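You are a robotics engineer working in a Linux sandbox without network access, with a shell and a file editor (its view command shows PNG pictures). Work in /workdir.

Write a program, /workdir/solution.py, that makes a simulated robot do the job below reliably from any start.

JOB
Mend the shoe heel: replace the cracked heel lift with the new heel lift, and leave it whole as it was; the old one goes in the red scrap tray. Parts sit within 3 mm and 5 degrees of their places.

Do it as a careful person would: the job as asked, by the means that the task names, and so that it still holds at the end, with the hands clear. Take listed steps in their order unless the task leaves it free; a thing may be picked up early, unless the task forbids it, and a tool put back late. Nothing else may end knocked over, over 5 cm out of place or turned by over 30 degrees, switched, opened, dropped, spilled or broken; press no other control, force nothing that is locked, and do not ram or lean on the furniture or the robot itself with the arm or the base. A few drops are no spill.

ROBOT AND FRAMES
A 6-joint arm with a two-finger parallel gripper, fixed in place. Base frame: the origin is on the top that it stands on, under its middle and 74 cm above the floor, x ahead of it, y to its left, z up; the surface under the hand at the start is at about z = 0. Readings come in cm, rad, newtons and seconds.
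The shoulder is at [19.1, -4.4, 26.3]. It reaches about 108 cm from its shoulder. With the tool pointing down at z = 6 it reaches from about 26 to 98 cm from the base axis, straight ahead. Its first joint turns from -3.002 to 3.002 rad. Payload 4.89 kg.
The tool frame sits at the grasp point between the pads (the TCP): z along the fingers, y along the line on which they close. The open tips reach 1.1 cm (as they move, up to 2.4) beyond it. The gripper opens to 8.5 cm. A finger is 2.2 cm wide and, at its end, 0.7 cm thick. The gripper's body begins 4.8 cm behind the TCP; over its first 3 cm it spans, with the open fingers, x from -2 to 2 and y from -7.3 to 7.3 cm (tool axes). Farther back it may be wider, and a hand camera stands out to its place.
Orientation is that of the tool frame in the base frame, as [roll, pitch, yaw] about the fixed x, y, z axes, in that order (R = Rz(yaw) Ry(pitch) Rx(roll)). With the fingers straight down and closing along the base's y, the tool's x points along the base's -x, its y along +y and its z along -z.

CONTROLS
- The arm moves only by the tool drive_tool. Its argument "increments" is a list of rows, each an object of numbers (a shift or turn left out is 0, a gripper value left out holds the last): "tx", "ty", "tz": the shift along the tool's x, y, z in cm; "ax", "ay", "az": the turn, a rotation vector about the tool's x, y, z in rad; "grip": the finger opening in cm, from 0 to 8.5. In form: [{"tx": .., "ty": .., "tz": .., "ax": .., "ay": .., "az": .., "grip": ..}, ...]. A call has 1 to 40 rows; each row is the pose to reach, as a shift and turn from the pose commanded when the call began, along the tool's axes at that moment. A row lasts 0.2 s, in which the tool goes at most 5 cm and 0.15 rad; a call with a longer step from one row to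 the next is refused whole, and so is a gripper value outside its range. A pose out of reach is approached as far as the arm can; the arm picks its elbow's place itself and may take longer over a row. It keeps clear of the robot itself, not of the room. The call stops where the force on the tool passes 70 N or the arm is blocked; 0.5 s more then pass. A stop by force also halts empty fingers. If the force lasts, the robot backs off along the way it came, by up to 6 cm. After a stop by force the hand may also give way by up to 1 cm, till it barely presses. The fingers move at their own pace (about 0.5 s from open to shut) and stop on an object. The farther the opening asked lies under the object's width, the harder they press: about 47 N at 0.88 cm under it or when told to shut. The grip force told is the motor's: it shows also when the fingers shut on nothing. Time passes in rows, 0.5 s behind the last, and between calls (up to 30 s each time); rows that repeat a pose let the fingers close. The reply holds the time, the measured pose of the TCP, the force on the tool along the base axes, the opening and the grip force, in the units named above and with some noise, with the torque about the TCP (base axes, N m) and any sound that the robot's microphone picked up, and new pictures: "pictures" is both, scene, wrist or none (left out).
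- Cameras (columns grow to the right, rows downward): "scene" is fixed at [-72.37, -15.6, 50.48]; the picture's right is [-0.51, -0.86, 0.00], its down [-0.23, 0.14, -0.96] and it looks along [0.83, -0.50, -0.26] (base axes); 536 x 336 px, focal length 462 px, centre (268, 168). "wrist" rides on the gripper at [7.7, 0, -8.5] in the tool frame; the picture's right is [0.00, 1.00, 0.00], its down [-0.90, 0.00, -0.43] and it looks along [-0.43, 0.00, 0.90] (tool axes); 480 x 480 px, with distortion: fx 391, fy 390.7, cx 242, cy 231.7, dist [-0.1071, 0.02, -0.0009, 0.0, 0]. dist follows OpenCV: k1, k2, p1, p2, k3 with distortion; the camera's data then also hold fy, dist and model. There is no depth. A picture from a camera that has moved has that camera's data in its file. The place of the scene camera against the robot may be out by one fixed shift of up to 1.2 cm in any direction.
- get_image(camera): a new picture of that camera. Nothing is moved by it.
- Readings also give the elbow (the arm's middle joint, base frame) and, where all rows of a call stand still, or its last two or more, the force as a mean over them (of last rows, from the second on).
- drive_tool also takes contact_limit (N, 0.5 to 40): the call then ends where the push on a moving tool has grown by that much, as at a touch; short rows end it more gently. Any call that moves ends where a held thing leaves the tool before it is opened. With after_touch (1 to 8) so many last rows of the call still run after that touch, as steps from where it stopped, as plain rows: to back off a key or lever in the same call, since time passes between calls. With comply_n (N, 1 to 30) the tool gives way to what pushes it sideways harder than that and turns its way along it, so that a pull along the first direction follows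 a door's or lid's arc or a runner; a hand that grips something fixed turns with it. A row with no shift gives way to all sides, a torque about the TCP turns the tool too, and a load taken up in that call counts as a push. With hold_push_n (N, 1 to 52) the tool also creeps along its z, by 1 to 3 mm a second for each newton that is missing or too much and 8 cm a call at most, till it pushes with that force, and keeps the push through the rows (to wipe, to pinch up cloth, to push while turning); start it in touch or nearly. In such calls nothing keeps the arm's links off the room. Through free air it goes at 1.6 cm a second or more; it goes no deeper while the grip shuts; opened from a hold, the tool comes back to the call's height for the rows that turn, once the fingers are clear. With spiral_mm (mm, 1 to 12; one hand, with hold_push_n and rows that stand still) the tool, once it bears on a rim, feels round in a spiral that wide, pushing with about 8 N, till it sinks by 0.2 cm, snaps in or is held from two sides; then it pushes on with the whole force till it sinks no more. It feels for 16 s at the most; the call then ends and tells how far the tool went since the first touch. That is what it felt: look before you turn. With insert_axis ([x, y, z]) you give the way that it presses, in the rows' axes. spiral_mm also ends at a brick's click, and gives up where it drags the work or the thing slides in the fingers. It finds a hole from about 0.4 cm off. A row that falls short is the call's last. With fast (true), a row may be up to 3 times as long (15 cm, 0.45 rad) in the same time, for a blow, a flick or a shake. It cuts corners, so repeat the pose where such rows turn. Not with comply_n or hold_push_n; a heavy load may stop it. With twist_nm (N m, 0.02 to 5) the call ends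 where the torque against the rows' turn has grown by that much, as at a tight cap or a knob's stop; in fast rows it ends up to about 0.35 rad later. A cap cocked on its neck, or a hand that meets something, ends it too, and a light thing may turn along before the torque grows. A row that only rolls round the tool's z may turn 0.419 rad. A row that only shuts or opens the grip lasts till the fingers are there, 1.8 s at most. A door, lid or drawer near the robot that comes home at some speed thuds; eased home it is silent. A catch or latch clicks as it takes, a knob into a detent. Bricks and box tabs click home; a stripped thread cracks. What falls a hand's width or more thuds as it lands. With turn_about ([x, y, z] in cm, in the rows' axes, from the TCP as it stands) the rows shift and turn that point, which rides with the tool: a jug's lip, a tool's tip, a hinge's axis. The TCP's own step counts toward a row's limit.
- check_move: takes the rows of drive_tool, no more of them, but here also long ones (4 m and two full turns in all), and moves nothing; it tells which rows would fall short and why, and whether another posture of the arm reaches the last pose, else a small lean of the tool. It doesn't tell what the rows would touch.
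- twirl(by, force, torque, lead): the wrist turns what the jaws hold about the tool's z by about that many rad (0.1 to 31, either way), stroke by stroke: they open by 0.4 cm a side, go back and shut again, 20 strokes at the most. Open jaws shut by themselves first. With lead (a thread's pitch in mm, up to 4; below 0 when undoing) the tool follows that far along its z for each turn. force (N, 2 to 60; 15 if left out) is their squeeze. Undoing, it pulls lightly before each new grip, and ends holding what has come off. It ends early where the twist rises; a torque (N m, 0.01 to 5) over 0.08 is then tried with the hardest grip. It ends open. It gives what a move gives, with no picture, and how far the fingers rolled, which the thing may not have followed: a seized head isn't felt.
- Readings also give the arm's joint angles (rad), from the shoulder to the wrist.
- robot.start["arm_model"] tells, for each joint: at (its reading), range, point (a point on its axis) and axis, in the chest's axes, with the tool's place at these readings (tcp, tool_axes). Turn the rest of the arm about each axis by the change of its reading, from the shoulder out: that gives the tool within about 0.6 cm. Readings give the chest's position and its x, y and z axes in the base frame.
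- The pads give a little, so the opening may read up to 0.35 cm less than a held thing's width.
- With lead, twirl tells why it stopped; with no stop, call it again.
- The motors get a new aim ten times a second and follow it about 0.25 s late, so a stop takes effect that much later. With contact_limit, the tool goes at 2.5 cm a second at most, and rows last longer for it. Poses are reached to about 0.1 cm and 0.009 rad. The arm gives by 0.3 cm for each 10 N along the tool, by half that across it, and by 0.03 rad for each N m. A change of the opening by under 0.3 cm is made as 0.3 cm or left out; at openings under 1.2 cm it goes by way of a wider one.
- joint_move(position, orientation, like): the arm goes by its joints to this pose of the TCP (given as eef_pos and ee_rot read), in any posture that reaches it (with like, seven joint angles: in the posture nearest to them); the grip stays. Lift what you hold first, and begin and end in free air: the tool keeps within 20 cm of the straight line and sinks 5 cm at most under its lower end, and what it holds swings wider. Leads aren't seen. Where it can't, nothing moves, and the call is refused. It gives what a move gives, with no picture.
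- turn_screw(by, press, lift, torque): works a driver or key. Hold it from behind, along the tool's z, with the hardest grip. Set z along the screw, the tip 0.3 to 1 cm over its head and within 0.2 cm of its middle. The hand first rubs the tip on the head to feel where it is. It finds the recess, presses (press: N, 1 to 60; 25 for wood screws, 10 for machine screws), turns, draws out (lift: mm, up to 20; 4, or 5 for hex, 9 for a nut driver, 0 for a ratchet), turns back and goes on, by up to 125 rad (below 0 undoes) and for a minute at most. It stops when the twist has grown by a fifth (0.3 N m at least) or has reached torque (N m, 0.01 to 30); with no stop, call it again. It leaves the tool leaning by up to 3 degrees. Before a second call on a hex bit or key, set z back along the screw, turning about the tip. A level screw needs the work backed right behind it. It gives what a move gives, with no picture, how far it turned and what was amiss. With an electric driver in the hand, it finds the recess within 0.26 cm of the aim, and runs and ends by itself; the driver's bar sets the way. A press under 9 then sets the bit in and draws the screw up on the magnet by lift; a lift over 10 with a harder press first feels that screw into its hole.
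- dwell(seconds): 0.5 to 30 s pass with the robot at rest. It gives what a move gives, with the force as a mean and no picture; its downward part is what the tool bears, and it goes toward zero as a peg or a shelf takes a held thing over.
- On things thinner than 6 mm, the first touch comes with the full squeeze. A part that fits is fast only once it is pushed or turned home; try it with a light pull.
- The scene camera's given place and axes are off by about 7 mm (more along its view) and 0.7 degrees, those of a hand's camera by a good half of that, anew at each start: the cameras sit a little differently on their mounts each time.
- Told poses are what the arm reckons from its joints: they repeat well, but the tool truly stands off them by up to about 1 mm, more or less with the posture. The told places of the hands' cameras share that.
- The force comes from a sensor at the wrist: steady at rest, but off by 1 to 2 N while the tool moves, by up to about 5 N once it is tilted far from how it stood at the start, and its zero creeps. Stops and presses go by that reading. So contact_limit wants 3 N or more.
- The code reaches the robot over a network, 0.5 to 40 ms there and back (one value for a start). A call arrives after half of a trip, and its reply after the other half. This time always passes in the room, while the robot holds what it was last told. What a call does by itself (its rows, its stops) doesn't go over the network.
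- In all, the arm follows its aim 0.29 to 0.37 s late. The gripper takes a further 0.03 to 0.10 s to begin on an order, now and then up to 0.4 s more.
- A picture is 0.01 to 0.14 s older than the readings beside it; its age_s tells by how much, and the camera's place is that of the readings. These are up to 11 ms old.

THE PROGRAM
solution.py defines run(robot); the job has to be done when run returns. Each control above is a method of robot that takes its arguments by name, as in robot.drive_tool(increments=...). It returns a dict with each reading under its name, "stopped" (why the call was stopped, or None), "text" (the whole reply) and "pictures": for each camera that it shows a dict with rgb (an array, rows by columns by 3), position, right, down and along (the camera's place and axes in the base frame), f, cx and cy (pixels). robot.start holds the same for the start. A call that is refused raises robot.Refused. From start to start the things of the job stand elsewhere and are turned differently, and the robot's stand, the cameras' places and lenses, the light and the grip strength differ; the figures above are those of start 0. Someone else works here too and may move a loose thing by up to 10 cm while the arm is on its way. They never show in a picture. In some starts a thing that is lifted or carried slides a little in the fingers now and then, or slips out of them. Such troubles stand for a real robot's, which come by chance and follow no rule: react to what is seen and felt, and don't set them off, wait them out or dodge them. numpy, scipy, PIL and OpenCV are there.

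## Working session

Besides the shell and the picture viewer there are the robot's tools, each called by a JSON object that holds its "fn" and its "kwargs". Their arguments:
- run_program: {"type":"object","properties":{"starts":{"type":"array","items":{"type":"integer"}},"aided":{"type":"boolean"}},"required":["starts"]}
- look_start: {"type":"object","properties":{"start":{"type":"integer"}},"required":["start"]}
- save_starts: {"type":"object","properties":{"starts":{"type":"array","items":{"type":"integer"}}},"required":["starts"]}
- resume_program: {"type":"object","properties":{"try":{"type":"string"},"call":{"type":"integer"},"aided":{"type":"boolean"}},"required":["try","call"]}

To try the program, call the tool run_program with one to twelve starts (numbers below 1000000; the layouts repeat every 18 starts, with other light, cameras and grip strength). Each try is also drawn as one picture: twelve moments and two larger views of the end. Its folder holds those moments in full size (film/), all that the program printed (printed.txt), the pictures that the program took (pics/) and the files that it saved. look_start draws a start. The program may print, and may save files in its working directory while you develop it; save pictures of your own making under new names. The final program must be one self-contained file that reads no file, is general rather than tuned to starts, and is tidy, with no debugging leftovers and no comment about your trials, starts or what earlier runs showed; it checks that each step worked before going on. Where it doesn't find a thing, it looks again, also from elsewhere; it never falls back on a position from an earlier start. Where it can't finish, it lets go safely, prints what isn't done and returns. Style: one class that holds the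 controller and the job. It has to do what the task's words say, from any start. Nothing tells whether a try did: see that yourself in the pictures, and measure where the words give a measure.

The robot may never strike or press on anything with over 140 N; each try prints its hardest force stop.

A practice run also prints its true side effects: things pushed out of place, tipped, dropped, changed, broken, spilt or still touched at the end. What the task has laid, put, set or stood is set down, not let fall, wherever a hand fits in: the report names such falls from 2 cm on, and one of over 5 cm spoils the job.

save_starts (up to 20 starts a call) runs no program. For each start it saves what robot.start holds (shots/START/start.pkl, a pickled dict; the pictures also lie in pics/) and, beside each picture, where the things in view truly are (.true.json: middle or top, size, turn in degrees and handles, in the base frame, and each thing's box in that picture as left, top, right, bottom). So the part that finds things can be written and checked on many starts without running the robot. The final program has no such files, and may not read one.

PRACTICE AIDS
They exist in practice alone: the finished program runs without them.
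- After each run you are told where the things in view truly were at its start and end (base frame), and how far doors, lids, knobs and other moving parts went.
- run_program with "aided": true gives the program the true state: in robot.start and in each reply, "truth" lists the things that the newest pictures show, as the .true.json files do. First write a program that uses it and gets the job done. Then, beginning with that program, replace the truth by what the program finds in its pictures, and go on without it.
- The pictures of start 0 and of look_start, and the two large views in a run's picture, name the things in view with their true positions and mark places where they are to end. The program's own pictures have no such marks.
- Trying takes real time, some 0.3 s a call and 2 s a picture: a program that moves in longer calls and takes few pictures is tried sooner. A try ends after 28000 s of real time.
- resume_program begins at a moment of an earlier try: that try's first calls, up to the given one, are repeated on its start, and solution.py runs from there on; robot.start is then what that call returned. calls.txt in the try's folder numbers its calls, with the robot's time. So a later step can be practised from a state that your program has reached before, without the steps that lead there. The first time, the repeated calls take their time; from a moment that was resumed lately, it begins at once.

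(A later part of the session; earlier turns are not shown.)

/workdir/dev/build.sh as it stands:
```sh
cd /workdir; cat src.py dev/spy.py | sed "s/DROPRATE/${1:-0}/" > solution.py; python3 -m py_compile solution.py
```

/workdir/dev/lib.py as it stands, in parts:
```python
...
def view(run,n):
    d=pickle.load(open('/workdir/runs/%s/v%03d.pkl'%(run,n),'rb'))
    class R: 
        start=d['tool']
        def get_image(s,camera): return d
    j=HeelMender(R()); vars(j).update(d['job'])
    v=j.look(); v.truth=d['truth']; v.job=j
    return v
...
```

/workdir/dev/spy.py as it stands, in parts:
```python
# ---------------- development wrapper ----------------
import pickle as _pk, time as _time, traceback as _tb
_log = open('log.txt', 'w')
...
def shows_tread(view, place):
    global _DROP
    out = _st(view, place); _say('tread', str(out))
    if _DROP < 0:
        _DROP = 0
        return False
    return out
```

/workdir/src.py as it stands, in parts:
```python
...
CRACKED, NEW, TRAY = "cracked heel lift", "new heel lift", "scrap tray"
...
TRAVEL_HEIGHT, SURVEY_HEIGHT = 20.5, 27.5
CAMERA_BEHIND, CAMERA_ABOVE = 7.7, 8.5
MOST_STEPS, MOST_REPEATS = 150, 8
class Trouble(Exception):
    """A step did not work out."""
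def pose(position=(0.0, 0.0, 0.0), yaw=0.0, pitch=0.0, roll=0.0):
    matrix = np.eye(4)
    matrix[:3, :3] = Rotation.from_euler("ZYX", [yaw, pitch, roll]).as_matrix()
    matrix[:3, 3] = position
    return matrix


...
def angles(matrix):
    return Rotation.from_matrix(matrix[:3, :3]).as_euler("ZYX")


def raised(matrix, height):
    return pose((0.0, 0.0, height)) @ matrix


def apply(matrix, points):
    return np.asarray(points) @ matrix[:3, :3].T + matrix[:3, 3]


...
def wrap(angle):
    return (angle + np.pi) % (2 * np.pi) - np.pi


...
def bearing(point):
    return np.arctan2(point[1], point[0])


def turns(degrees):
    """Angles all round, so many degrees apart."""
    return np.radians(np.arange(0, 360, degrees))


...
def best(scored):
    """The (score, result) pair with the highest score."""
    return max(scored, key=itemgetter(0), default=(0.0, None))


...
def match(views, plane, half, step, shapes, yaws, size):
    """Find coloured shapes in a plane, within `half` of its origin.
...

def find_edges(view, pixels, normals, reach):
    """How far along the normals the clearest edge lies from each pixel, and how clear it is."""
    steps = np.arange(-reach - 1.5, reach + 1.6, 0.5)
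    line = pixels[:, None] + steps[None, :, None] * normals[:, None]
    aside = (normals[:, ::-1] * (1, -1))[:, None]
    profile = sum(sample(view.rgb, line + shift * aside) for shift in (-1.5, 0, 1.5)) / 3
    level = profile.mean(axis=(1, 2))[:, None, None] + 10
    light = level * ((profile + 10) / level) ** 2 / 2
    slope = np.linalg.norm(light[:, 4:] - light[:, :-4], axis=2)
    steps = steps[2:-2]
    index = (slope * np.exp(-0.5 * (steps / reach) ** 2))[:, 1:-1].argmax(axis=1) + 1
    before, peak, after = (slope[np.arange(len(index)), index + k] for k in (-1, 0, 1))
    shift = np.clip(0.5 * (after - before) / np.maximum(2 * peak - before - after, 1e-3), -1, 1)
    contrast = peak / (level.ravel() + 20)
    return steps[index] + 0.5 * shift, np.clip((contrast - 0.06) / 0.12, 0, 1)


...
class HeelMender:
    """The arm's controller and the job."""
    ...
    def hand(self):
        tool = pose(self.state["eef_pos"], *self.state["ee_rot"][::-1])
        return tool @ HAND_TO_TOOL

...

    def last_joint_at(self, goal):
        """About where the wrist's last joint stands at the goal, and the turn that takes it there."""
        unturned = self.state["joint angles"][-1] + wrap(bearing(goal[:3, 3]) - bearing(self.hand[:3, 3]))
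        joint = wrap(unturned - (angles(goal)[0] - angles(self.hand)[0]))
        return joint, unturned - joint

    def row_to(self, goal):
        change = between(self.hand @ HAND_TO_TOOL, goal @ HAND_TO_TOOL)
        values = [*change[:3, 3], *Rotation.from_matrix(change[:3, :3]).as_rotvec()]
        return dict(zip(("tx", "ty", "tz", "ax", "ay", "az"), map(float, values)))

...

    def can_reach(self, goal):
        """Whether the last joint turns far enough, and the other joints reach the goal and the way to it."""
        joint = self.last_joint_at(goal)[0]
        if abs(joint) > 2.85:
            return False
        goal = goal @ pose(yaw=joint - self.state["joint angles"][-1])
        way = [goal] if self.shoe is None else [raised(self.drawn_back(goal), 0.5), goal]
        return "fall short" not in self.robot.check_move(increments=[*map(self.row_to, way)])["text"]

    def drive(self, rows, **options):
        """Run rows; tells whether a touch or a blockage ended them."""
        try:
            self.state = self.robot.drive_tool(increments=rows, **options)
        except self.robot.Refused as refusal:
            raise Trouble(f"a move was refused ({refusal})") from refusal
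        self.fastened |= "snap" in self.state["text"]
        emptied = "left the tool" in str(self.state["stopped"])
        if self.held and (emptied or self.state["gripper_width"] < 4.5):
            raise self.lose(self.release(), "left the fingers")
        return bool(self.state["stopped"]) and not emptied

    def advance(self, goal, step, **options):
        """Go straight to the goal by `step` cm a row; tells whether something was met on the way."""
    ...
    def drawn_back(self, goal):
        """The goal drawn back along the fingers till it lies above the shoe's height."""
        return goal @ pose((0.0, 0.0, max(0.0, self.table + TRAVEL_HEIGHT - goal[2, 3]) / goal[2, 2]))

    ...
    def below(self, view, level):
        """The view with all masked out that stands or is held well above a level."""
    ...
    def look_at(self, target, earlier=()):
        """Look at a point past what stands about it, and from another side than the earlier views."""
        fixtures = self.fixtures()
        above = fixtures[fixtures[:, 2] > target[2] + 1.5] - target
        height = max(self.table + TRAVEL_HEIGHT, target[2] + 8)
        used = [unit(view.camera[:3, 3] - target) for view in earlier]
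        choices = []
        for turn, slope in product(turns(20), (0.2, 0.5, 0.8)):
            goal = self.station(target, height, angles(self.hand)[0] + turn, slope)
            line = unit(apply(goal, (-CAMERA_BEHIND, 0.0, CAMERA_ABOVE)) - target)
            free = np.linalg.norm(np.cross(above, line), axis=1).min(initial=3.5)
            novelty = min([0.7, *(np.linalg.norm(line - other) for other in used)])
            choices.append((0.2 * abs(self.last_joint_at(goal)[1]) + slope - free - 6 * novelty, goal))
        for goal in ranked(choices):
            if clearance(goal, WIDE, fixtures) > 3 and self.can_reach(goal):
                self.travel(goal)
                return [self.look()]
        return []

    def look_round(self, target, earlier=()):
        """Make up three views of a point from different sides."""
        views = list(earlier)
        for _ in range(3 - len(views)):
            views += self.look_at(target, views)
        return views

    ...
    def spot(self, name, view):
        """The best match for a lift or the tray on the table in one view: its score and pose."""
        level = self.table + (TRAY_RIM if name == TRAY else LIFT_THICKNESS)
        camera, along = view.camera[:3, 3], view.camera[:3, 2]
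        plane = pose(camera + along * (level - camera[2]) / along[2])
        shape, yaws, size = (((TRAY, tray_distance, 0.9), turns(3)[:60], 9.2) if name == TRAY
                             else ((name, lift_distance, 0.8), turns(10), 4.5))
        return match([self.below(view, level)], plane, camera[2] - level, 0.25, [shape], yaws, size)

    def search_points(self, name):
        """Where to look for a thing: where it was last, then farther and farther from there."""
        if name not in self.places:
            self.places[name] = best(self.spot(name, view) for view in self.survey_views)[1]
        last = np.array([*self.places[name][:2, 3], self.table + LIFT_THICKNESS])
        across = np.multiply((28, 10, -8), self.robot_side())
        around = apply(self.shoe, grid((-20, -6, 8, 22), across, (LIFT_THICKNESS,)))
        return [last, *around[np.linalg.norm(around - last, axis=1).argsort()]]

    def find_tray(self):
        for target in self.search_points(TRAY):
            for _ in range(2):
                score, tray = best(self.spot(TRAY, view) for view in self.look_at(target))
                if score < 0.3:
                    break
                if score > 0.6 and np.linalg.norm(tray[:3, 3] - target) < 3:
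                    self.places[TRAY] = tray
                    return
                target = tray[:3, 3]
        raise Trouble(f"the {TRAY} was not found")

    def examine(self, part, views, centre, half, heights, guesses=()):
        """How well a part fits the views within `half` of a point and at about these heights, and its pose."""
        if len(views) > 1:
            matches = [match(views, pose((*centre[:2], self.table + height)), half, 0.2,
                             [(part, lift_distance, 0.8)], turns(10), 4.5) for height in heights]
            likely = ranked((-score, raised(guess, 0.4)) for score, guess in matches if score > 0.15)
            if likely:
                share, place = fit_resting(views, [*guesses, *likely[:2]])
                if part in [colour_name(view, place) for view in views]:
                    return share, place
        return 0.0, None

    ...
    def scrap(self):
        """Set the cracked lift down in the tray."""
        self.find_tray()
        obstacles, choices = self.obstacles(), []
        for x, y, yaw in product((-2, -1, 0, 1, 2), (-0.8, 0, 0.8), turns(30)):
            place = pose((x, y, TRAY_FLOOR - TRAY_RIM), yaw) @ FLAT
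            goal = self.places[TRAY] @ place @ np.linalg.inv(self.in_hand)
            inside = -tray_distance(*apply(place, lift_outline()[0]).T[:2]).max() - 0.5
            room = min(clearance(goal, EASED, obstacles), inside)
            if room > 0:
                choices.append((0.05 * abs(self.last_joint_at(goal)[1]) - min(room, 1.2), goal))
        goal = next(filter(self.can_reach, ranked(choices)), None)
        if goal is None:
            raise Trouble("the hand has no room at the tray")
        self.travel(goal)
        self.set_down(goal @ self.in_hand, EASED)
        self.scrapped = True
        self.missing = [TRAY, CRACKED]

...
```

{"fn": "run_program", "kwargs": {"starts": [36,37,49,51], "aided": true}}

```text
start 36: the program crashed; ended at 157 s after 91 calls; force stops 0; side effects: none; picture: runs/017_start36/film.png
truly, at the start (base frame, cm): new heel lift middle [23.6, -54.1, 0.5], turned 148.0 degrees; pale heel lift middle [30.9, -60.9, 13.3], turned -90.0 degrees; dark heel lift middle [30.9, -60.9, 14.3], turned -90.0 degrees; black rubber heel tip middle [30.9, -60.9, 15.3], turned -90.0 degrees; cracked heel lift middle [30.9, -60.9, 12.3], turned -90.0 degrees; heel scrap top [20.4, -78.0, 0.4], turned -90.0 degrees
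truly, at the end (base frame, cm): new heel lift middle [23.6, -54.1, 0.5], turned 148.0 degrees; pale heel lift middle [18.8, -42.8, 0.5], turned -91.0 degrees; dark heel lift middle [16.9, -62.9, 0.5], turned -90.0 degrees; black rubber heel tip middle [29.0, -44.9, 0.5], turned -90.0 degrees; cracked heel lift middle [30.9, -60.9, 12.3], turned -90.0 degrees; heel scrap top [20.4, -78.0, 0.4], turned -90.0 degrees; letter s type middle [32.1, -27.7, 2.0], turned -90.0 degrees; type board middle [29.4, -25.0, 0.6], turned -90.0 degrees; blank type space middle [32.1, -22.3, 1.8], turned -90.0 degrees; letter l type middle [37.5, -22.3, 2.0], turned -90.0 degrees; leaflet middle [51.5, -60.3, 13.3], turned -74.0 degrees; red scrap tray middle [20.4, -78.0, 1.2], turned -90.0 degrees
Setback: the pale heel lift left the fingers.
Traceback (most recent call last):
  File "solution.py", line 1289, in run
    _S.job.run()
    ~~~~~~~~~~^^
  File "solution.py", line 1172, in run
    if not self.work():
           ~~~~~~~~~^^
  File "solution.py", line 1133, in work
    self.locate(self.missing[0])
    ~~~~~~~~~~~^^^^^^^^^^^^^^^^^
  File "solution.py", line 1251, in g
    try: out = f(*a, **k)
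               ~^^^^^^^^^
  File "solution.py", line 869, in locate
    self.find_part(name)
    ~~~~~~~~~~~~~~^^^^^^
  File "solution.py", line 846, in find_part
    share, place = self.sight(part)
                   ~~~~~~~~~~^^^^^^
  File "solution.py", line 1251, in g
    try: out = f(*a, **k)
               ~^^^^^^^^^
  File "solution.py", line 838, in sight
    for fits in (islice(shoe, at_heel), islice(table, 2), shoe, table):
                 ~~~~~~^^^^^^^^^^^^^^^
ValueError: Stop argument for islice() must be None or an integer: 0 <= x <= sys.maxsize.

start 37: the program crashed; ended at 200 s after 109 calls; force stops 0; side effects: none; picture: runs/017_start37/film.png
truly, at the start (base frame, cm): new heel lift middle [80.1, -30.2, 14.5], turned -119.0 degrees; pale heel lift middle [70.7, -43.7, 27.3], turned -135.0 degrees; dark heel lift middle [70.7, -43.7, 28.3], turned -135.0 degrees; black rubber heel tip middle [70.7, -43.7, 29.3], turned -135.0 degrees; cracked heel lift middle [70.7, -43.7, 26.3], turned -135.0 degrees; heel scrap top [51.2, -48.4, 14.4], turned -135.0 degrees
truly, at the end (base frame, cm): new heel lift middle [80.1, -30.2, 14.5], turned -119.0 degrees; pale heel lift middle [53.7, -29.7, 14.5], turned -135.0 degrees; dark heel lift middle [66.5, -28.2, 14.5], turned -135.0 degrees; black rubber heel tip middle [60.8, -36.6, 14.5], turned -135.0 degrees; cracked heel lift middle [50.6, -47.9, 14.9], turned -75.0 degrees; heel scrap top [51.2, -48.4, 14.4], turned -135.0 degrees; red scrap tray middle [51.2, -48.4, 15.2], turned -135.0 degrees; leaflet middle [77.7, -63.4, 27.3], turned -133.0 degrees
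Traceback (most recent call last):
  File "solution.py", line 1289, in run
    _S.job.run()
    ~~~~~~~~~~^^
  File "solution.py", line 1172, in run
    if not self.work():
           ~~~~~~~~~^^
  File "solution.py", line 1133, in work
    self.locate(self.missing[0])
    ~~~~~~~~~~~^^^^^^^^^^^^^^^^^
  File "solution.py", line 1251, in g
    try: out = f(*a, **k)
               ~^^^^^^^^^
  File "solution.py", line 869, in locate
    self.find_part(name)
    ~~~~~~~~~~~~~~^^^^^^
  File "solution.py", line 846, in find_part
    share, place = self.sight(part)
                   ~~~~~~~~~~^^^^^^
  File "solution.py", line 1251, in g
    try: out = f(*a, **k)
               ~^^^^^^^^^
  File "solution.py", line 838, in sight
    for fits in (islice(shoe, at_heel), islice(table, 2), shoe, table):
                 ~~~~~~^^^^^^^^^^^^^^^
ValueError: Stop argument for islice() must be None or an integer: 0 <= x <= sys.maxsize.

start 49: the program crashed; ended at 232 s after 160 calls; force stops 0; side effects: none; picture: runs/017_start49/film.png
truly, at the start (base frame, cm): new heel lift middle [55.6, 12.5, 0.5], turned -121.0 degrees; pale heel lift middle [75.9, 25.9, 13.3], turned 0.0 degrees; dark heel lift middle [75.9, 25.9, 14.3], turned 0.0 degrees; black rubber heel tip middle [75.9, 25.9, 15.3], turned 0.0 degrees; cracked heel lift middle [75.9, 25.9, 12.3], turned 0.0 degrees; heel scrap top [75.2, 14.1, 0.4], turned -17.0 degrees
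truly, at the end (base frame, cm): new heel lift middle [55.6, 12.5, 0.5], turned -121.0 degrees; pale heel lift middle [89.9, 11.9, 0.5], turned 0.0 degrees; dark heel lift middle [65.9, 3.9, 0.5], turned 0.0 degrees; black rubber heel tip middle [63.9, 25.9, 0.5], turned -1.0 degrees; cracked heel lift middle [75.2, 14.0, 0.9], turned 72.0 degrees; heel scrap top [75.2, 14.1, 0.4], turned -17.0 degrees; red scrap tray middle [75.2, 14.1, 1.2], turned -17.0 degrees; leaflet middle [71.7, 47.5, 13.3], turned 14.0 degrees; letter o type middle [42.7, 16.3, 2.0], turned 0.0 degrees; letter e type middle [42.7, 21.7, 2.0], turned 0.0 degrees; letter s type middle [42.7, 27.1, 2.0], turned 0.0 degrees; type board middle [40.0, 24.4, 0.6], turned 0.0 degrees; letter d type middle [37.3, 21.7, 2.0], turned 0.0 degrees; blank type space middle [37.3, 27.1, 1.8], turned 0.0 degrees
Traceback (most recent call last):
  File "solution.py", line 1289, in run
    _S.job.run()
    ~~~~~~~~~~^^
  File "solution.py", line 1172, in run
    if not self.work():
           ~~~~~~~~~^^
  File "solution.py", line 1133, in work
    self.locate(self.missing[0])
    ~~~~~~~~~~~^^^^^^^^^^^^^^^^^
  File "solution.py", line 1251, in g
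    try: out = f(*a, **k)
               ~^^^^^^^^^
  File "solution.py", line 869, in locate
    self.find_part(name)
    ~~~~~~~~~~~~~~^^^^^^
  File "solution.py", line 846, in find_part
    share, place = self.sight(part)
                   ~~~~~~~~~~^^^^^^
  File "solution.py", line 1251, in g
    try: out = f(*a, **k)
               ~^^^^^^^^^
  File "solution.py", line 838, in sight
    for fits in (islice(shoe, at_heel), islice(table, 2), shoe, table):
                 ~~~~~~^^^^^^^^^^^^^^^
ValueError: Stop argument for islice() must be None or an integer: 0 <= x <= sys.maxsize.

start 51: the program crashed; ended at 190 s after 109 calls; force stops 0; side effects: none; picture: runs/017_start51/film.png
truly, at the start (base frame, cm): new heel lift middle [78.1, -35.5, 14.5], turned -139.0 degrees; pale heel lift middle [67.2, -33.1, 27.3], turned -135.0 degrees; dark heel lift middle [67.2, -33.1, 28.3], turned -135.0 degrees; black rubber heel tip middle [67.2, -33.1, 29.3], turned -135.0 degrees; cracked heel lift middle [67.2, -33.1, 26.3], turned -135.0 degrees; heel scrap top [47.7, -37.8, 14.4], turned -135.0 degrees; red scrap tray middle [47.7, -37.8, 15.2], turned -135.0 degrees
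truly, at the end (base frame, cm): new heel lift middle [78.1, -35.5, 14.5], turned -139.0 degrees; pale heel lift middle [48.9, -20.3, 14.5], turned -135.0 degrees; dark heel lift middle [67.3, -19.0, 14.5], turned -135.0 degrees; black rubber heel tip middle [57.3, -26.0, 14.5], turned -135.0 degrees; cracked heel lift middle [47.0, -37.1, 14.9], turned -75.0 degrees; heel scrap top [47.7, -37.8, 14.4], turned -135.0 degrees; red scrap tray middle [47.7, -37.8, 15.2], turned -135.0 degrees; leaflet middle [88.2, -47.3, 27.3], turned -132.0 degrees
Traceback (most recent call last):
  File "solution.py", line 1289, in run
    _S.job.run()
    ~~~~~~~~~~^^
  File "solution.py", line 1172, in run
    if not self.work():
           ~~~~~~~~~^^
  File "solution.py", line 1133, in work
    self.locate(self.missing[0])
    ~~~~~~~~~~~^^^^^^^^^^^^^^^^^
  File "solution.py", line 1251, in g
    try: out = f(*a, **k)
               ~^^^^^^^^^
  File "solution.py", line 869, in locate
    self.find_part(name)
    ~~~~~~~~~~~~~~^^^^^^
  File "solution.py", line 846, in find_part
    share, place = self.sight(part)
                   ~~~~~~~~~~^^^^^^
  File "solution.py", line 1251, in g
    try: out = f(*a, **k)
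               ~^^^^^^^^^
  File "solution.py", line 838, in sight
    for fits in (islice(shoe, at_heel), islice(table, 2), shoe, table):
                 ~~~~~~^^^^^^^^^^^^^^^
ValueError: Stop argument for islice() must be None or an integer: 0 <= x <= sys.maxsize.
```

```bash
cd /workdir && sed -i 's|islice(shoe, at_heel), islice|islice(shoe, 1 if at_heel else 0), islice|' src.py && sh dev/build.sh -1; grep -h "PATH" runs/017*/log.txt | cut -c1-150
```

```text
(no output)
```

{"fn": "run_program", "kwargs": {"starts": [37,49], "aided": true}}

```text
start 37: the program ran to its end; ended at 555 s after 289 calls; force stops 0; side effects: none; picture: runs/018_start37/film.png
truly, at the start (base frame, cm): new heel lift middle [80.1, -30.2, 14.5], turned -119.0 degrees; pale heel lift middle [70.7, -43.7, 27.3], turned -135.0 degrees; dark heel lift middle [70.7, -43.7, 28.3], turned -135.0 degrees; black rubber heel tip middle [70.7, -43.7, 29.3], turned -135.0 degrees; cracked heel lift middle [70.7, -43.7, 26.3], turned -135.0 degrees; heel scrap top [51.2, -48.4, 14.4], turned -135.0 degrees
truly, at the end (base frame, cm): new heel lift middle [70.8, -43.7, 26.3], turned -135.0 degrees; pale heel lift middle [70.8, -43.7, 27.3], turned -135.0 degrees; dark heel lift middle [70.7, -43.7, 28.3], turned -135.0 degrees; black rubber heel tip middle [70.7, -43.7, 29.3], turned -135.0 degrees; cracked heel lift middle [50.7, -47.7, 14.9], turned -75.0 degrees; heel scrap top [51.2, -48.4, 14.4], turned -135.0 degrees; red scrap tray middle [51.2, -48.4, 15.2], turned -135.0 degrees; leaflet middle [77.7, -63.4, 27.3], turned -133.0 degrees
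Setback: the pale heel lift was not gripped.
Setback: the rubber heel tip left the fingers.
The heel is mended and the cracked lift lies in the scrap tray.

start 49: the program ran to its end; ended at 835 s after 932 calls; force stops 0; side effects: none; picture: runs/018_start49/film.png
truly, at the start (base frame, cm): new heel lift middle [55.6, 12.5, 0.5], turned -121.0 degrees; pale heel lift middle [75.9, 25.9, 13.3], turned 0.0 degrees; dark heel lift middle [75.9, 25.9, 14.3], turned 0.0 degrees; black rubber heel tip middle [75.9, 25.9, 15.3], turned 0.0 degrees; cracked heel lift middle [75.9, 25.9, 12.3], turned 0.0 degrees; heel scrap top [75.2, 14.1, 0.4], turned -17.0 degrees
truly, at the end (base frame, cm): new heel lift middle [55.6, 12.5, 0.5], turned -121.0 degrees; pale heel lift middle [89.8, 13.9, 0.5], turned 45.0 degrees; dark heel lift middle [65.9, 3.8, 0.5], turned 0.0 degrees; black rubber heel tip middle [63.9, 25.9, 0.5], turned 0.0 degrees; cracked heel lift middle [76.5, 17.0, 2.2], turned -9.0 degrees; heel scrap top [75.2, 14.1, 0.4], turned -17.0 degrees; red scrap tray middle [75.2, 14.1, 1.2], turned -17.0 degrees; leaflet middle [71.7, 47.5, 13.3], turned 14.0 degrees; letter o type middle [42.7, 16.3, 2.0], turned 0.0 degrees; letter e type middle [42.7, 21.7, 2.0], turned 0.0 degrees; letter s type middle [42.7, 27.1, 2.0], turned 0.0 degrees; type board middle [40.0, 24.4, 0.6], turned 0.0 degrees; letter d type middle [37.3, 21.7, 2.0], turned 0.0 degrees; blank type space middle [37.3, 27.1, 1.8], turned 0.0 degrees
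Setback: the scrap tray was not found.
Setback: the scrap tray was not found.
Setback: the scrap tray was not found.
Setback: the scrap tray was not found.
Setback: the scrap tray was not found.
Setback: the scrap tray was not found.
Setback: the scrap tray was not found.
Setback: the scrap tray was not found.
Not done: putting the cracked heel lift in the scrap tray.
Not done: building the heel on the new heel lift.
Not done: pressing the rubber heel tip home and checking the heel.
```

```bash
cd /workdir && sed -n '/tread/,$p' runs/018_start37/log.txt | grep -v "colour\|look_at" | cut -c1-165 | head -70; grep -n "spot(scrap" runs/018_start49/log.txt | head -14 | cut -c1-150
```

```text
214   416  tread True
214   416  turn_over()
214   416   park(B[0.00 0.00 1.00|0.0 0.0 0.0], B[-0.23 0.00 1.46|180.0 50.0 0.0])
218   418       TRUE IN HAND B[-0.72 -0.05 -1.42|-0.3 0.7 0.1] tilt 1
218   418    set_down(S[2.00 -12.00 1.00|-0.0 -0.0 0.0], 6.60)
220   430        * drive_tool S[2.70 -12.03 2.41|0.0 -0.4 0.2] F [-0.7, 0.0, 1.4] w 4.8 39.6 ['stopped in row 15: the force on the tool changed by as much as was ask
222   435   take(rubber heel tip, S[1.77 -12.00 2.46|180.0 50.0 -0.0])
223   440       * drive_tool S[-13.67 -12.15 20.49|131.8 35.9 0.1] F [-3.2, -1.4, 1.0] w 6.64 0.1 ['out of reach, approached as far as the arm can: row 21 (row 21: j
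224   441       * drive_tool S[-14.35 -12.37 20.29|137.6 37.4 -0.5] F [-2.4, -1.4, 0.4] w 6.64 0.1 ['out of reach, approached as far as the arm can: row 2 (row 2: jo
229   456       TRUTH black rubber heel tip S[1.95 -12.03 1.02|-0.3 -0.0 0.0] tilt 0
229   456    fit (view229) S[2.00 -12.00 1.00|-0.0 -0.0 0.0] -> (1.00, S[2.08 -12.06 1.00|0.2 -0.0 0.0])
231   462    grip(rubber heel tip, S[2.08 -12.06 1.00|0.2 -0.0 0.0]) -> None 
231   462    in_hand B[1.01 0.00 -1.11|180.0 50.2 0.0] hand S[1.88 -12.03 2.48|179.8 50.2 -0.4]
232   464       * drive_tool S[-10.51 -12.06 12.80|179.8 50.2 -0.4] F [-2.6, -1.2, 0.2] w 3.88 0.1 ['stopped in row 12: the held thing left the tool; the commanded p
232   464   take RAISED Trouble('the rubber heel tip left the fingers')
232   464  turn_over RAISED Trouble('the rubber heel tip left the fingers')
232   464 put_on RAISED Trouble('the rubber heel tip left the fingers')
232   464 locate(rubber heel tip)
234   469  sight(rubber heel tip)
237   472      TRUTH black rubber heel tip S[-7.46 -11.92 1.02|3.7 -0.0 0.0] tilt 0
237   472   spot(rubber heel tip, view237) -> (0.83, S[-7.45 -11.81 1.00|4.7 -0.0 0.0]) 
243   480   examine(rubber heel tip, (view237, view240, view243), [ 67.57 -30.08  14.97])
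243   480    rest (view237, view240, view243) -> (0.98, S[-7.47 -11.92 0.94|4.2 -0.0 0.0])
243   480   examine -> (0.98, S[-7.47 -11.92 0.94|4.2 -0.0 0.0]) 
243   480  sight -> (0.98, S[-7.47 -11.92 0.94|4.2 -0.0 0.0]) 
243   480 place S[-7.47 -11.92 1.00|4.2 -0.0 0.0] ['new heel lift', 'pale heel lift', 'dark heel lift']
243   480 put_on(rubber heel tip)
243   480  pick_up(rubber heel tip)
244   480   choose_grasp(rubber heel tip) -> S[-6.77 -11.87 2.38|4.2 -0.0 0.0] 
244   480   take(rubber heel tip, S[-6.77 -11.87 2.38|4.2 -0.0 0.0])
248   491    fit (view248) S[-7.47 -11.92 1.00|4.2 -0.0 0.0] -> (1.00, S[-7.47 -11.97 1.00|4.0 -0.0 0.0])
250   496    grip(rubber heel tip, S[-7.47 -11.97 1.00|4.0 -0.0 0.0]) -> None 
250   496    in_hand B[-0.73 0.00 -1.37|0.0 0.0 0.0] hand S[-6.74 -11.92 2.36|4.1 -0.0 0.0]
253   501     TRUE IN HAND B[-0.82 0.01 -1.35|-0.4 0.4 -0.3] tilt 0
253   501  fit (view253) S[-0.01 -8.99 19.11|0.1 -0.4 0.3] -> (0.60, S[-0.04 -8.99 19.10|0.1 0.3 0.3])
253   501  measure_hold() -> view253 
253   501  in_hand B[-0.77 0.00 -1.38|0.0 0.7 0.0] hand S[0.72 -9.00 20.48|0.1 -0.4 0.3]
253   501  tread True
253   501  thread()
256   508      * drive_tool S[0.75 0.03 17.31|-0.1 -0.5 0.1] F [0.8, 0.4, 1.5] w 5.0 41.2 ['stopped in row 13: the force on the tool changed by as much as was ask']
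259   511      TRUTH black rubber heel tip S[0.02 -0.00 15.93|-0.3 -0.0 0.0] tilt 0
259   511 press_home()
262   519     * drive_tool S[0.11 0.05 18.38|0.2 -0.3 -0.1] F [-0.4, 0.1, 1.5] w 1.44 0.1 ['stopped in row 19: the force on the tool changed by as much as was ask']
262   519  touch_heel() -> 29.90 
263   520     * drive_tool S[0.10 0.05 18.36|0.2 -0.2 0.0] F [-1.0, 0.7, 7.7] w 1.44 0.1 []
264   522     * drive_tool S[0.10 0.06 18.34|0.2 -0.2 0.1] F [-1.8, 1.6, 14.7] w 1.48 0.7 []
265   523     * drive_tool S[0.10 0.08 18.30|0.2 -0.2 0.2] F [-2.5, 2.0, 21.8] w 1.48 1.7 []
266   525     * drive_tool S[0.12 0.08 18.29|0.2 0.1 0.4] F [-3.4, 1.8, 27.7] w 1.52 2.1 []
267   526     * drive_tool S[0.13 0.02 18.21|0.2 0.1 0.4] F [-3.4, 2.8, 35.1] w 1.52 3.1 ['heard: snap']
269   529 inspect()
272   536     * drive_tool S[0.09 -0.02 18.26|0.0 -0.1 0.2] F [0.0, 0.0, 1.5] w 1.44 0.0 ['stopped in row 19: the force on the tool changed by as much as was ask']
272   536  touch_heel() -> 29.77 
275   540     TRUTH black rubber heel tip S[0.02 -0.00 15.83|-0.3 -0.0 0.0] tilt 0
275   540 locate(scrap tray)
279   544  spot(scrap tray, view279) -> (0.80, S[16.97 -10.56 2.40|179.7 0.0 -0.0]) 
279   544 place S[16.97 -10.56 2.40|179.7 0.0 -0.0] ['new heel lift', 'pale heel lift', 'dark heel lift', 'rubber heel tip']
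279   544 locate(cracked heel lift)
280   545  sight(cracked heel lift)
283   547   spot(cracked heel lift, view283) -> (0.56, S[16.94 -11.44 1.00|64.7 -0.0 -0.0]) 
289   554   examine(cracked heel lift, (view283, view286, view289), [ 50.67 -47.67  14.97])
289   554    rest (view283, view286, view289) -> (0.80, S[16.95 -11.41 1.41|59.6 -0.0 -0.0])
289   554   examine -> (0.80, S[16.95 -11.41 1.41|59.6 -0.0 -0.0]) (2.8s)
289   554  sight -> (0.80, S[16.95 -11.41 1.41|59.6 -0.0 -0.0]) (3.1s)
289   554 place S[16.95 -11.41 1.41|59.6 -0.0 -0.0] ['new heel lift', 'pale heel lift', 'dark heel lift', 'rubber heel tip']
85: 98   178   spot(scrap tray, view98) -> (0.57, S[-0.82 -11.85 2.40|162.1 -0.0 -0.0]) 
88:101   180   spot(scrap tray, view101) -> (0.57, S[-0.66 -11.67 2.40|162.1 -0.0 -0.0]) 
91:104   181   spot(scrap tray, view104) -> (0.46, S[-1.04 -11.71 2.40|162.1 -0.0 -0.0]) 
94:107   183   spot(scrap tray, view107) -> (0.57, S[-0.77 -11.69 2.40|162.1 -0.0 -0.0]) 
97:110   185   spot(scrap tray, view110) -> (0.38, S[-0.48 -11.89 2.40|165.1 -0.0 -0.0]) 
100:113   187   spot(scrap tray, view113) -> (0.57, S[-0.81 -11.84 2.40|162.1 -0.0 -0.0]) 
103:116   189   spot(scrap tray, view116) -> (0.40, S[-1.21 -12.59 2.40|162.1 -0.0 -0.0]) 
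106:119   192   spot(scrap tray, view119) -> (0.57, S[-0.90 -11.72 2.40|162.1 -0.0 -0.0]) 
109:122   194   spot(scrap tray, view122) -> (0.24, S[-0.72 -12.31 2.40|162.1 -0.0 -0.0]) 
112:125   198   spot(scrap tray, view125) -> (0.22, S[-0.80 -11.85 2.40|165.1 -0.0 -0.0]) 
115:128   200   spot(scrap tray, view128) -> (0.17, S[-0.75 -8.18 2.40|162.1 -0.0 -0.0]) 
119:131   203   spot(scrap tray, view131) -> (0.15, S[5.83 22.28 2.40|96.1 -0.0 -0.0]) 
122:143   206   spot(scrap tray, view143) -> (0.18, S[21.41 -10.96 2.40|132.1 -0.0 -0.0]) 
125:146   210   spot(scrap tray, view146) -> (0.19, S[-12.14 -26.96 2.40|48.1 -0.0 0.0]) 
```

```bash
cd /workdir/dev && python3 - <<'EOF'
from lib import *
t=[]
for n in (98,104):
    v=view('018_start49',n); b=v.job.below(v,v.job.table+2.4)
    t.append((v.rgb*(0.45+0.55*b.clear[...,None])).astype(np.uint8)[...,::-1])
v=view('018_start37',229); t.append(v.rgb.astype(np.uint8)[...,::-1])
cv2.imwrite('../view/t.png',np.hstack(t))
EOF
sed -n '229,233p' ../runs/018_start37/calls.txt
```

```text
229 456.2 s get_image
230 459.3 s drive_tool
231 461.5 s drive_tool
232 464.4 s drive_tool
233 467.3 s drive_tool
```

View /workdir/view/t.png

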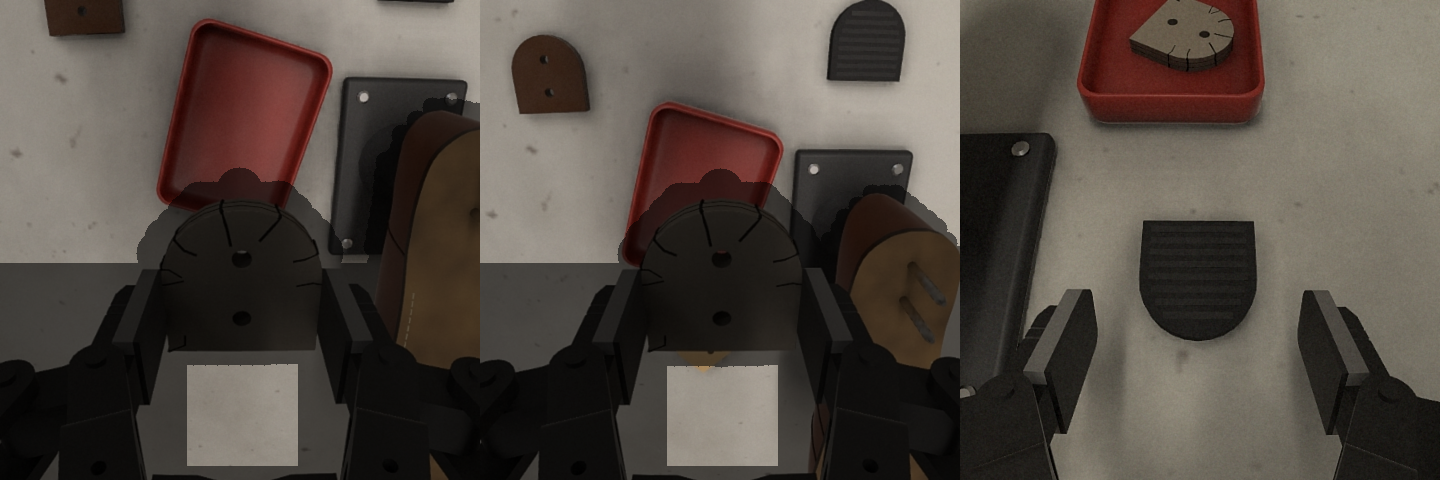

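```bash
cd /workdir && cat > dev/probe.py <<'EOF'

def run(robot):
    j = HeelMender(robot)
    from PIL import Image
    def rep(tag):
        out = robot.get_image(camera='wrist')
        t = [t for t in out.get('truth') or [] if 'tip' in t['name']]
        print(tag, j.state['gripper_width'], j.state['grasp_force'], j.hand[:3,3].round(1), [(x['centre'], x['tilt']) for x in t])
    rep('gripped')
    for k in range(5):
        j.advance(j.hand @ pose((0,0,3)), 1.5); rep(k)
    j.advance(j.hand @ pose((0,0,10)), 1.5); rep(k)
EOF
cat src.py dev/probe.py > solution.py
```

```text
(no output)
```

{"fn": "resume_program", "kwargs": {"try": "018_start37", "call": 231, "aided": true}}

```text
start 37: the program ran to its end; ended at 472 s after 13 calls; force stops 0; side effects: none; picture: runs/019_start37/film.png
truly, at the start (base frame, cm): new heel lift middle [80.1, -30.2, 14.5], turned -119.0 degrees; pale heel lift middle [70.7, -43.7, 27.3], turned -135.0 degrees; dark heel lift middle [70.7, -43.7, 28.3], turned -135.0 degrees; black rubber heel tip middle [70.7, -43.7, 29.3], turned -135.0 degrees; cracked heel lift middle [70.7, -43.7, 26.3], turned -135.0 degrees; heel scrap top [51.2, -48.4, 14.4], turned -135.0 degrees
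truly, at the end (base frame, cm): new heel lift middle [70.8, -43.7, 26.3], turned -135.0 degrees; pale heel lift middle [70.8, -43.7, 27.3], turned -135.0 degrees; dark heel lift middle [70.7, -43.7, 28.3], turned -135.0 degrees; black rubber heel tip middle [66.8, -30.9, 14.5], turned -135.0 degrees; cracked heel lift middle [50.7, -47.7, 14.9], turned -75.0 degrees; heel scrap top [51.2, -48.4, 14.4], turned -135.0 degrees; letter o type middle [87.4, -13.4, 16.0], turned -135.0 degrees; letter e type middle [91.2, -17.2, 16.0], turned -135.0 degrees; letter s type middle [95.0, -21.1, 16.0], turned -135.0 degrees; letter m type middle [91.2, -9.6, 16.0], turned -135.0 degrees; type board middle [95.0, -17.2, 14.6], turned -135.0 degrees; letter d type middle [95.0, -13.4, 16.0], turned -135.0 degrees; blank type space middle [98.9, -17.2, 15.8], turned -135.0 degrees; red scrap tray middle [51.2, -48.4, 15.2], turned -135.0 degrees; leaflet middle [77.7, -63.4, 27.3], turned -133.0 degrees
gripped 4.8 35.6 [ 60.9 -36.5  16.5] [([60.8, -36.6, 14.5], 0)]
0 4.8 35.5 [ 62.4 -34.9  18.4] [([62.3, -35.0, 16.4], 0)]
1 4.8 35.6 [ 64.1 -33.3  20.3] [([64.0, -33.4, 18.3], 0)]
2 4.8 35.1 [ 65.7 -31.6  22.2] [([65.6, -31.7, 20.2], 0)]
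3 3.88 0.0 [ 67.3 -30.   24.2] [([66.8, -30.9, 14.5], 1)]
4 3.88 0.0 [ 68.9 -28.4  26.1] [([66.8, -30.9, 14.5], 0)]
4 3.88 0.1 [ 74.2 -22.8  32.4] [([66.8, -30.9, 14.5], 0)]
```

```bash
cd /workdir && python3 - <<'EOF'
s=open('src.py').read()
old=s[s.index('    def last_joint_at('):s.index('    def row_to(')]
new='''    def last_joint_at(self, goal):
        """About where the wrist's last joint stands at the goal, and the turn that takes it there."""
        hand, now = self.hand, self.state["joint angles"][-1]
        joint = wrap(now + twist(hand) - twist(goal))
        about = now - joint + wrap(bearing(goal[:3, 3]) - bearing(hand[:3, 3]))
        return joint, about + wrap(angles(goal)[0] - angles(hand)[0] - about)

'''
s=s.replace(old,new)
old=s[s.index('    def can_reach('):s.index('    def drive(')]
new='''    def can_reach(self, goal):
        """Whether the last joint turns far enough, and the other joints reach the goal and the way to it."""
        way = [goal] if self.shoe is None else [raised(self.drawn_back(goal), 0.5), goal]
        joints = np.array([self.last_joint_at(stop)[0] for stop in way])
        if abs(joints).max() > 2.85 or np.ptp(joints) > np.pi:
            return False
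        unturned = pose(yaw=joints[0] - self.state["joint angles"][-1])
        rows = [self.row_to(stop @ unturned) for stop in way]
        return "fall short" not in self.robot.check_move(increments=rows)["text"]

'''
s=s.replace(old,new)
s=s.replace('''def turns(degrees):''','''def twist(hand):
    """How far the hand is turned about its fingers out of the arm's plane."""
    wrist = apply(hand, (0.0, 0.0, WRIST_ABOVE))
    across = np.cross((0.0, 0.0, 1.0), wrist)
    return np.arctan2(across @ hand[:3, 0], across @ hand[:3, 1])


def turns(degrees):''')
s=s.replace("CAMERA_BEHIND, CAMERA_ABOVE = 7.7, 8.5","CAMERA_BEHIND, CAMERA_ABOVE, WRIST_ABOVE = 7.7, 8.5, 24.2")
s=s.replace("for turn, slope in product(turns(20), (0.2, 0.5, 0.8)):","for turn, slope in product(turns(20), (0.15,) if self.held else (0.2, 0.5, 0.8)):")
old=s[s.index('    def find_tray('):s.index('    def examine(')]
new='''    def find_tray(self):
        for target in self.search_points(TRAY):
            views = self.look_at(target)
            score, tray = best(self.spot(TRAY, view) for view in views)
            if 0.25 < score < 0.7:
                views = [self.below(view, tray[2, 3]) for view in self.look_round(tray[:3, 3], views)]
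                score, tray = match(views, tray, 4.0, 0.25, *TRAY_PATTERN)
            if score > 0.55:
                self.places[TRAY] = tray
                return
        raise Trouble(f"the {TRAY} was not found")

'''
s=s.replace(old,new)
old=s[s.index('        shape, yaws, size = ((('):s.index('    def search_points(')]
new='''        return match([self.below(view, level)], plane, camera[2] - level, 0.25, *pattern(name))

'''
s=s.replace(old,new)
s=s.replace("*TRAY_PATTERN)","*pattern(TRAY))")
s=s.replace("""            matches = [match(views, pose((*centre[:2], self.table + height)), half, 0.2,
                             [(part, lift_distance, 0.8)], turns(10), 4.5) for height in heights]
""","""            matches = [match(views, pose((*centre[:2], self.table + height)), half, 0.2, *pattern(part))
                       for height in heights]
""")
s=s.replace('''def find_edges(''','''def pattern(name):
    """The shapes, yaws and size by which to match the tray or a lift."""
    if name == TRAY:
        return [(TRAY, tray_distance, 0.9)], turns(6) / 2, 9.2
    return [(name, lift_distance, 0.8)], turns(10), 4.5


def find_edges(''')
open('src.py','w').write(s)
s=open('dev/spy.py').read()
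s=s.replace("""    if _DROP < 0:
        _DROP = 0
        return False
    return out
""","""    return out and _DROP >= 0
_to = HeelMender.turn_over
def turn_over(self):
    global _DROP
    _to(self); _DROP = max(_DROP, 0)
HeelMender.turn_over = turn_over
""")
open('dev/spy.py','w').write(s)
EOF
sh dev/build.sh -1
```

```text
(no output)
```

{"fn": "run_program", "kwargs": {"starts": [49,38,51], "aided": true}}

```text
start 49: the program ran to its end; ended at 716 s after 423 calls; force stops 0; side effects: none; picture: runs/020_start49/film.png
truly, at the start (base frame, cm): new heel lift middle [55.6, 12.5, 0.5], turned -121.0 degrees; pale heel lift middle [75.9, 25.9, 13.3], turned 0.0 degrees; dark heel lift middle [75.9, 25.9, 14.3], turned 0.0 degrees; black rubber heel tip middle [75.9, 25.9, 15.3], turned 0.0 degrees; cracked heel lift middle [75.9, 25.9, 12.3], turned 0.0 degrees; heel scrap top [75.2, 14.1, 0.4], turned -17.0 degrees
truly, at the end (base frame, cm): new heel lift middle [75.9, 25.9, 12.3], turned 0.0 degrees; pale heel lift middle [75.9, 25.9, 13.3], turned 0.0 degrees; dark heel lift middle [75.9, 25.9, 14.3], turned 0.0 degrees; black rubber heel tip middle [75.9, 25.9, 15.3], turned 0.0 degrees; cracked heel lift middle [75.1, 14.2, 0.9], turned 75.0 degrees; heel scrap top [75.2, 14.1, 0.4], turned -17.0 degrees; red scrap tray middle [75.2, 14.1, 1.2], turned -17.0 degrees; leaflet middle [71.7, 47.5, 13.3], turned 14.0 degrees; letter o type middle [42.7, 16.3, 2.0], turned 0.0 degrees; letter e type middle [42.7, 21.7, 2.0], turned 0.0 degrees
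solution.py:1217: UserWarning: Gimbal lock detected. Setting third angle to zero since it is not possible to uniquely determine all angles.
  if isinstance(x, (list, tuple)): return '(' + ', '.join(_fmt(y) for y in x[:8]) + ')'
The heel is mended and the cracked lift lies in the scrap tray.

start 38: the program ran to its end; ended at 725 s after 357 calls; force stops 0; side effects: none; picture: runs/020_start38/film.png
truly, at the start (base frame, cm): new heel lift middle [46.1, -35.2, 0.5], turned 81.0 degrees; pale heel lift middle [64.9, -28.3, 13.3], turned -45.0 degrees; dark heel lift middle [64.9, -28.3, 14.3], turned -45.0 degrees; black rubber heel tip middle [64.9, -28.3, 15.3], turned -45.0 degrees; cracked heel lift middle [64.9, -28.3, 12.3], turned -45.0 degrees; heel scrap top [69.6, -47.8, 0.4], turned -45.0 degrees; letter s type middle [42.3, -3.9, 2.0], turned -45.0 degrees; letter l type middle [42.3, 3.7, 2.0], turned -45.0 degrees; blank type space middle [38.5, -0.1, 1.8], turned -45.0 degrees; letter e type middle [38.5, -7.8, 2.0], turned -45.0 degrees; letter d type middle [34.6, -3.9, 2.0], turned -45.0 degrees; type board middle [38.5, -3.9, 0.6], turned -45.0 degrees; letter o type middle [34.7, -11.6, 2.0], turned -45.0 degrees; letter m type middle [30.8, -7.8, 2.0], turned -45.0 degrees; black end stop middle [33.3, 10.4, 0.6], turned -45.0 degrees
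truly, at the end (base frame, cm): new heel lift middle [64.9, -28.3, 12.3], turned -45.0 degrees; pale heel lift middle [64.9, -28.2, 13.3], turned -45.0 degrees; dark heel lift middle [65.0, -28.3, 14.3], turned -45.0 degrees; black rubber heel tip middle [64.9, -28.3, 15.3], turned -45.0 degrees; cracked heel lift middle [69.2, -48.2, 0.9], turned 15.0 degrees; heel scrap top [69.6, -47.8, 0.4], turned -45.0 degrees; red scrap tray middle [69.6, -47.8, 1.2], turned -45.0 degrees; leaflet middle [78.1, -8.6, 13.3], turned -40.0 degrees
solution.py:1217: UserWarning: Gimbal lock detected. Setting third angle to zero since it is not possible to uniquely determine all angles.
  if isinstance(x, (list, tuple)): return '(' + ', '.join(_fmt(y) for y in x[:8]) + ')'
The heel is mended and the cracked lift lies in the scrap tray.

start 51: the program ran to its end; ended at 727 s after 407 calls; force stops 0; side effects: none; picture: runs/020_start51/film.png
truly, at the start (base frame, cm): new heel lift middle [78.1, -35.5, 14.5], turned -139.0 degrees; pale heel lift middle [67.2, -33.1, 27.3], turned -135.0 degrees; dark heel lift middle [67.2, -33.1, 28.3], turned -135.0 degrees; black rubber heel tip middle [67.2, -33.1, 29.3], turned -135.0 degrees; cracked heel lift middle [67.2, -33.1, 26.3], turned -135.0 degrees; heel scrap top [47.7, -37.8, 14.4], turned -135.0 degrees; red scrap tray middle [47.7, -37.8, 15.2], turned -135.0 degrees
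truly, at the end (base frame, cm): new heel lift middle [67.2, -33.1, 26.3], turned -135.0 degrees; pale heel lift middle [67.2, -33.1, 27.3], turned -135.0 degrees; dark heel lift middle [67.2, -33.1, 28.3], turned -135.0 degrees; black rubber heel tip middle [67.2, -33.1, 29.3], turned -135.0 degrees; cracked heel lift middle [46.4, -38.0, 14.9], turned -15.0 degrees; heel scrap top [47.7, -37.8, 14.4], turned -135.0 degrees; red scrap tray middle [47.7, -37.8, 15.2], turned -135.0 degrees
solution.py:1217: UserWarning: Gimbal lock detected. Setting third angle to zero since it is not possible to uniquely determine all angles.
  if isinstance(x, (list, tuple)): return '(' + ', '.join(_fmt(y) for y in x[:8]) + ')'
The heel is mended and the cracked lift lies in the scrap tray.
```

```bash
cd /workdir && python3 - <<'EOF'
s=open('src.py').read()
s=s.replace("choices.append((0.05 * abs(self.last_joint_at(goal)[1]) - min(room, 1.2), goal))","choices.append((0.05 * abs(self.last_joint_at(goal)[1]) + 0.3 * np.hypot(x, y) - min(room, 1.2), goal))")
open('src.py','w').write(s)
s=open('dev/spy.py').read()
s=s.replace("import pickle as _pk,","import warnings; warnings.filterwarnings('ignore', 'Gimbal')\nimport pickle as _pk,")
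open('dev/spy.py','w').write(s)
EOF
grep -h "PATH\|out of reach" runs/020*/log.txt | cut -c1-190; sh dev/build.sh 0.3
```

```text
(no output)
```

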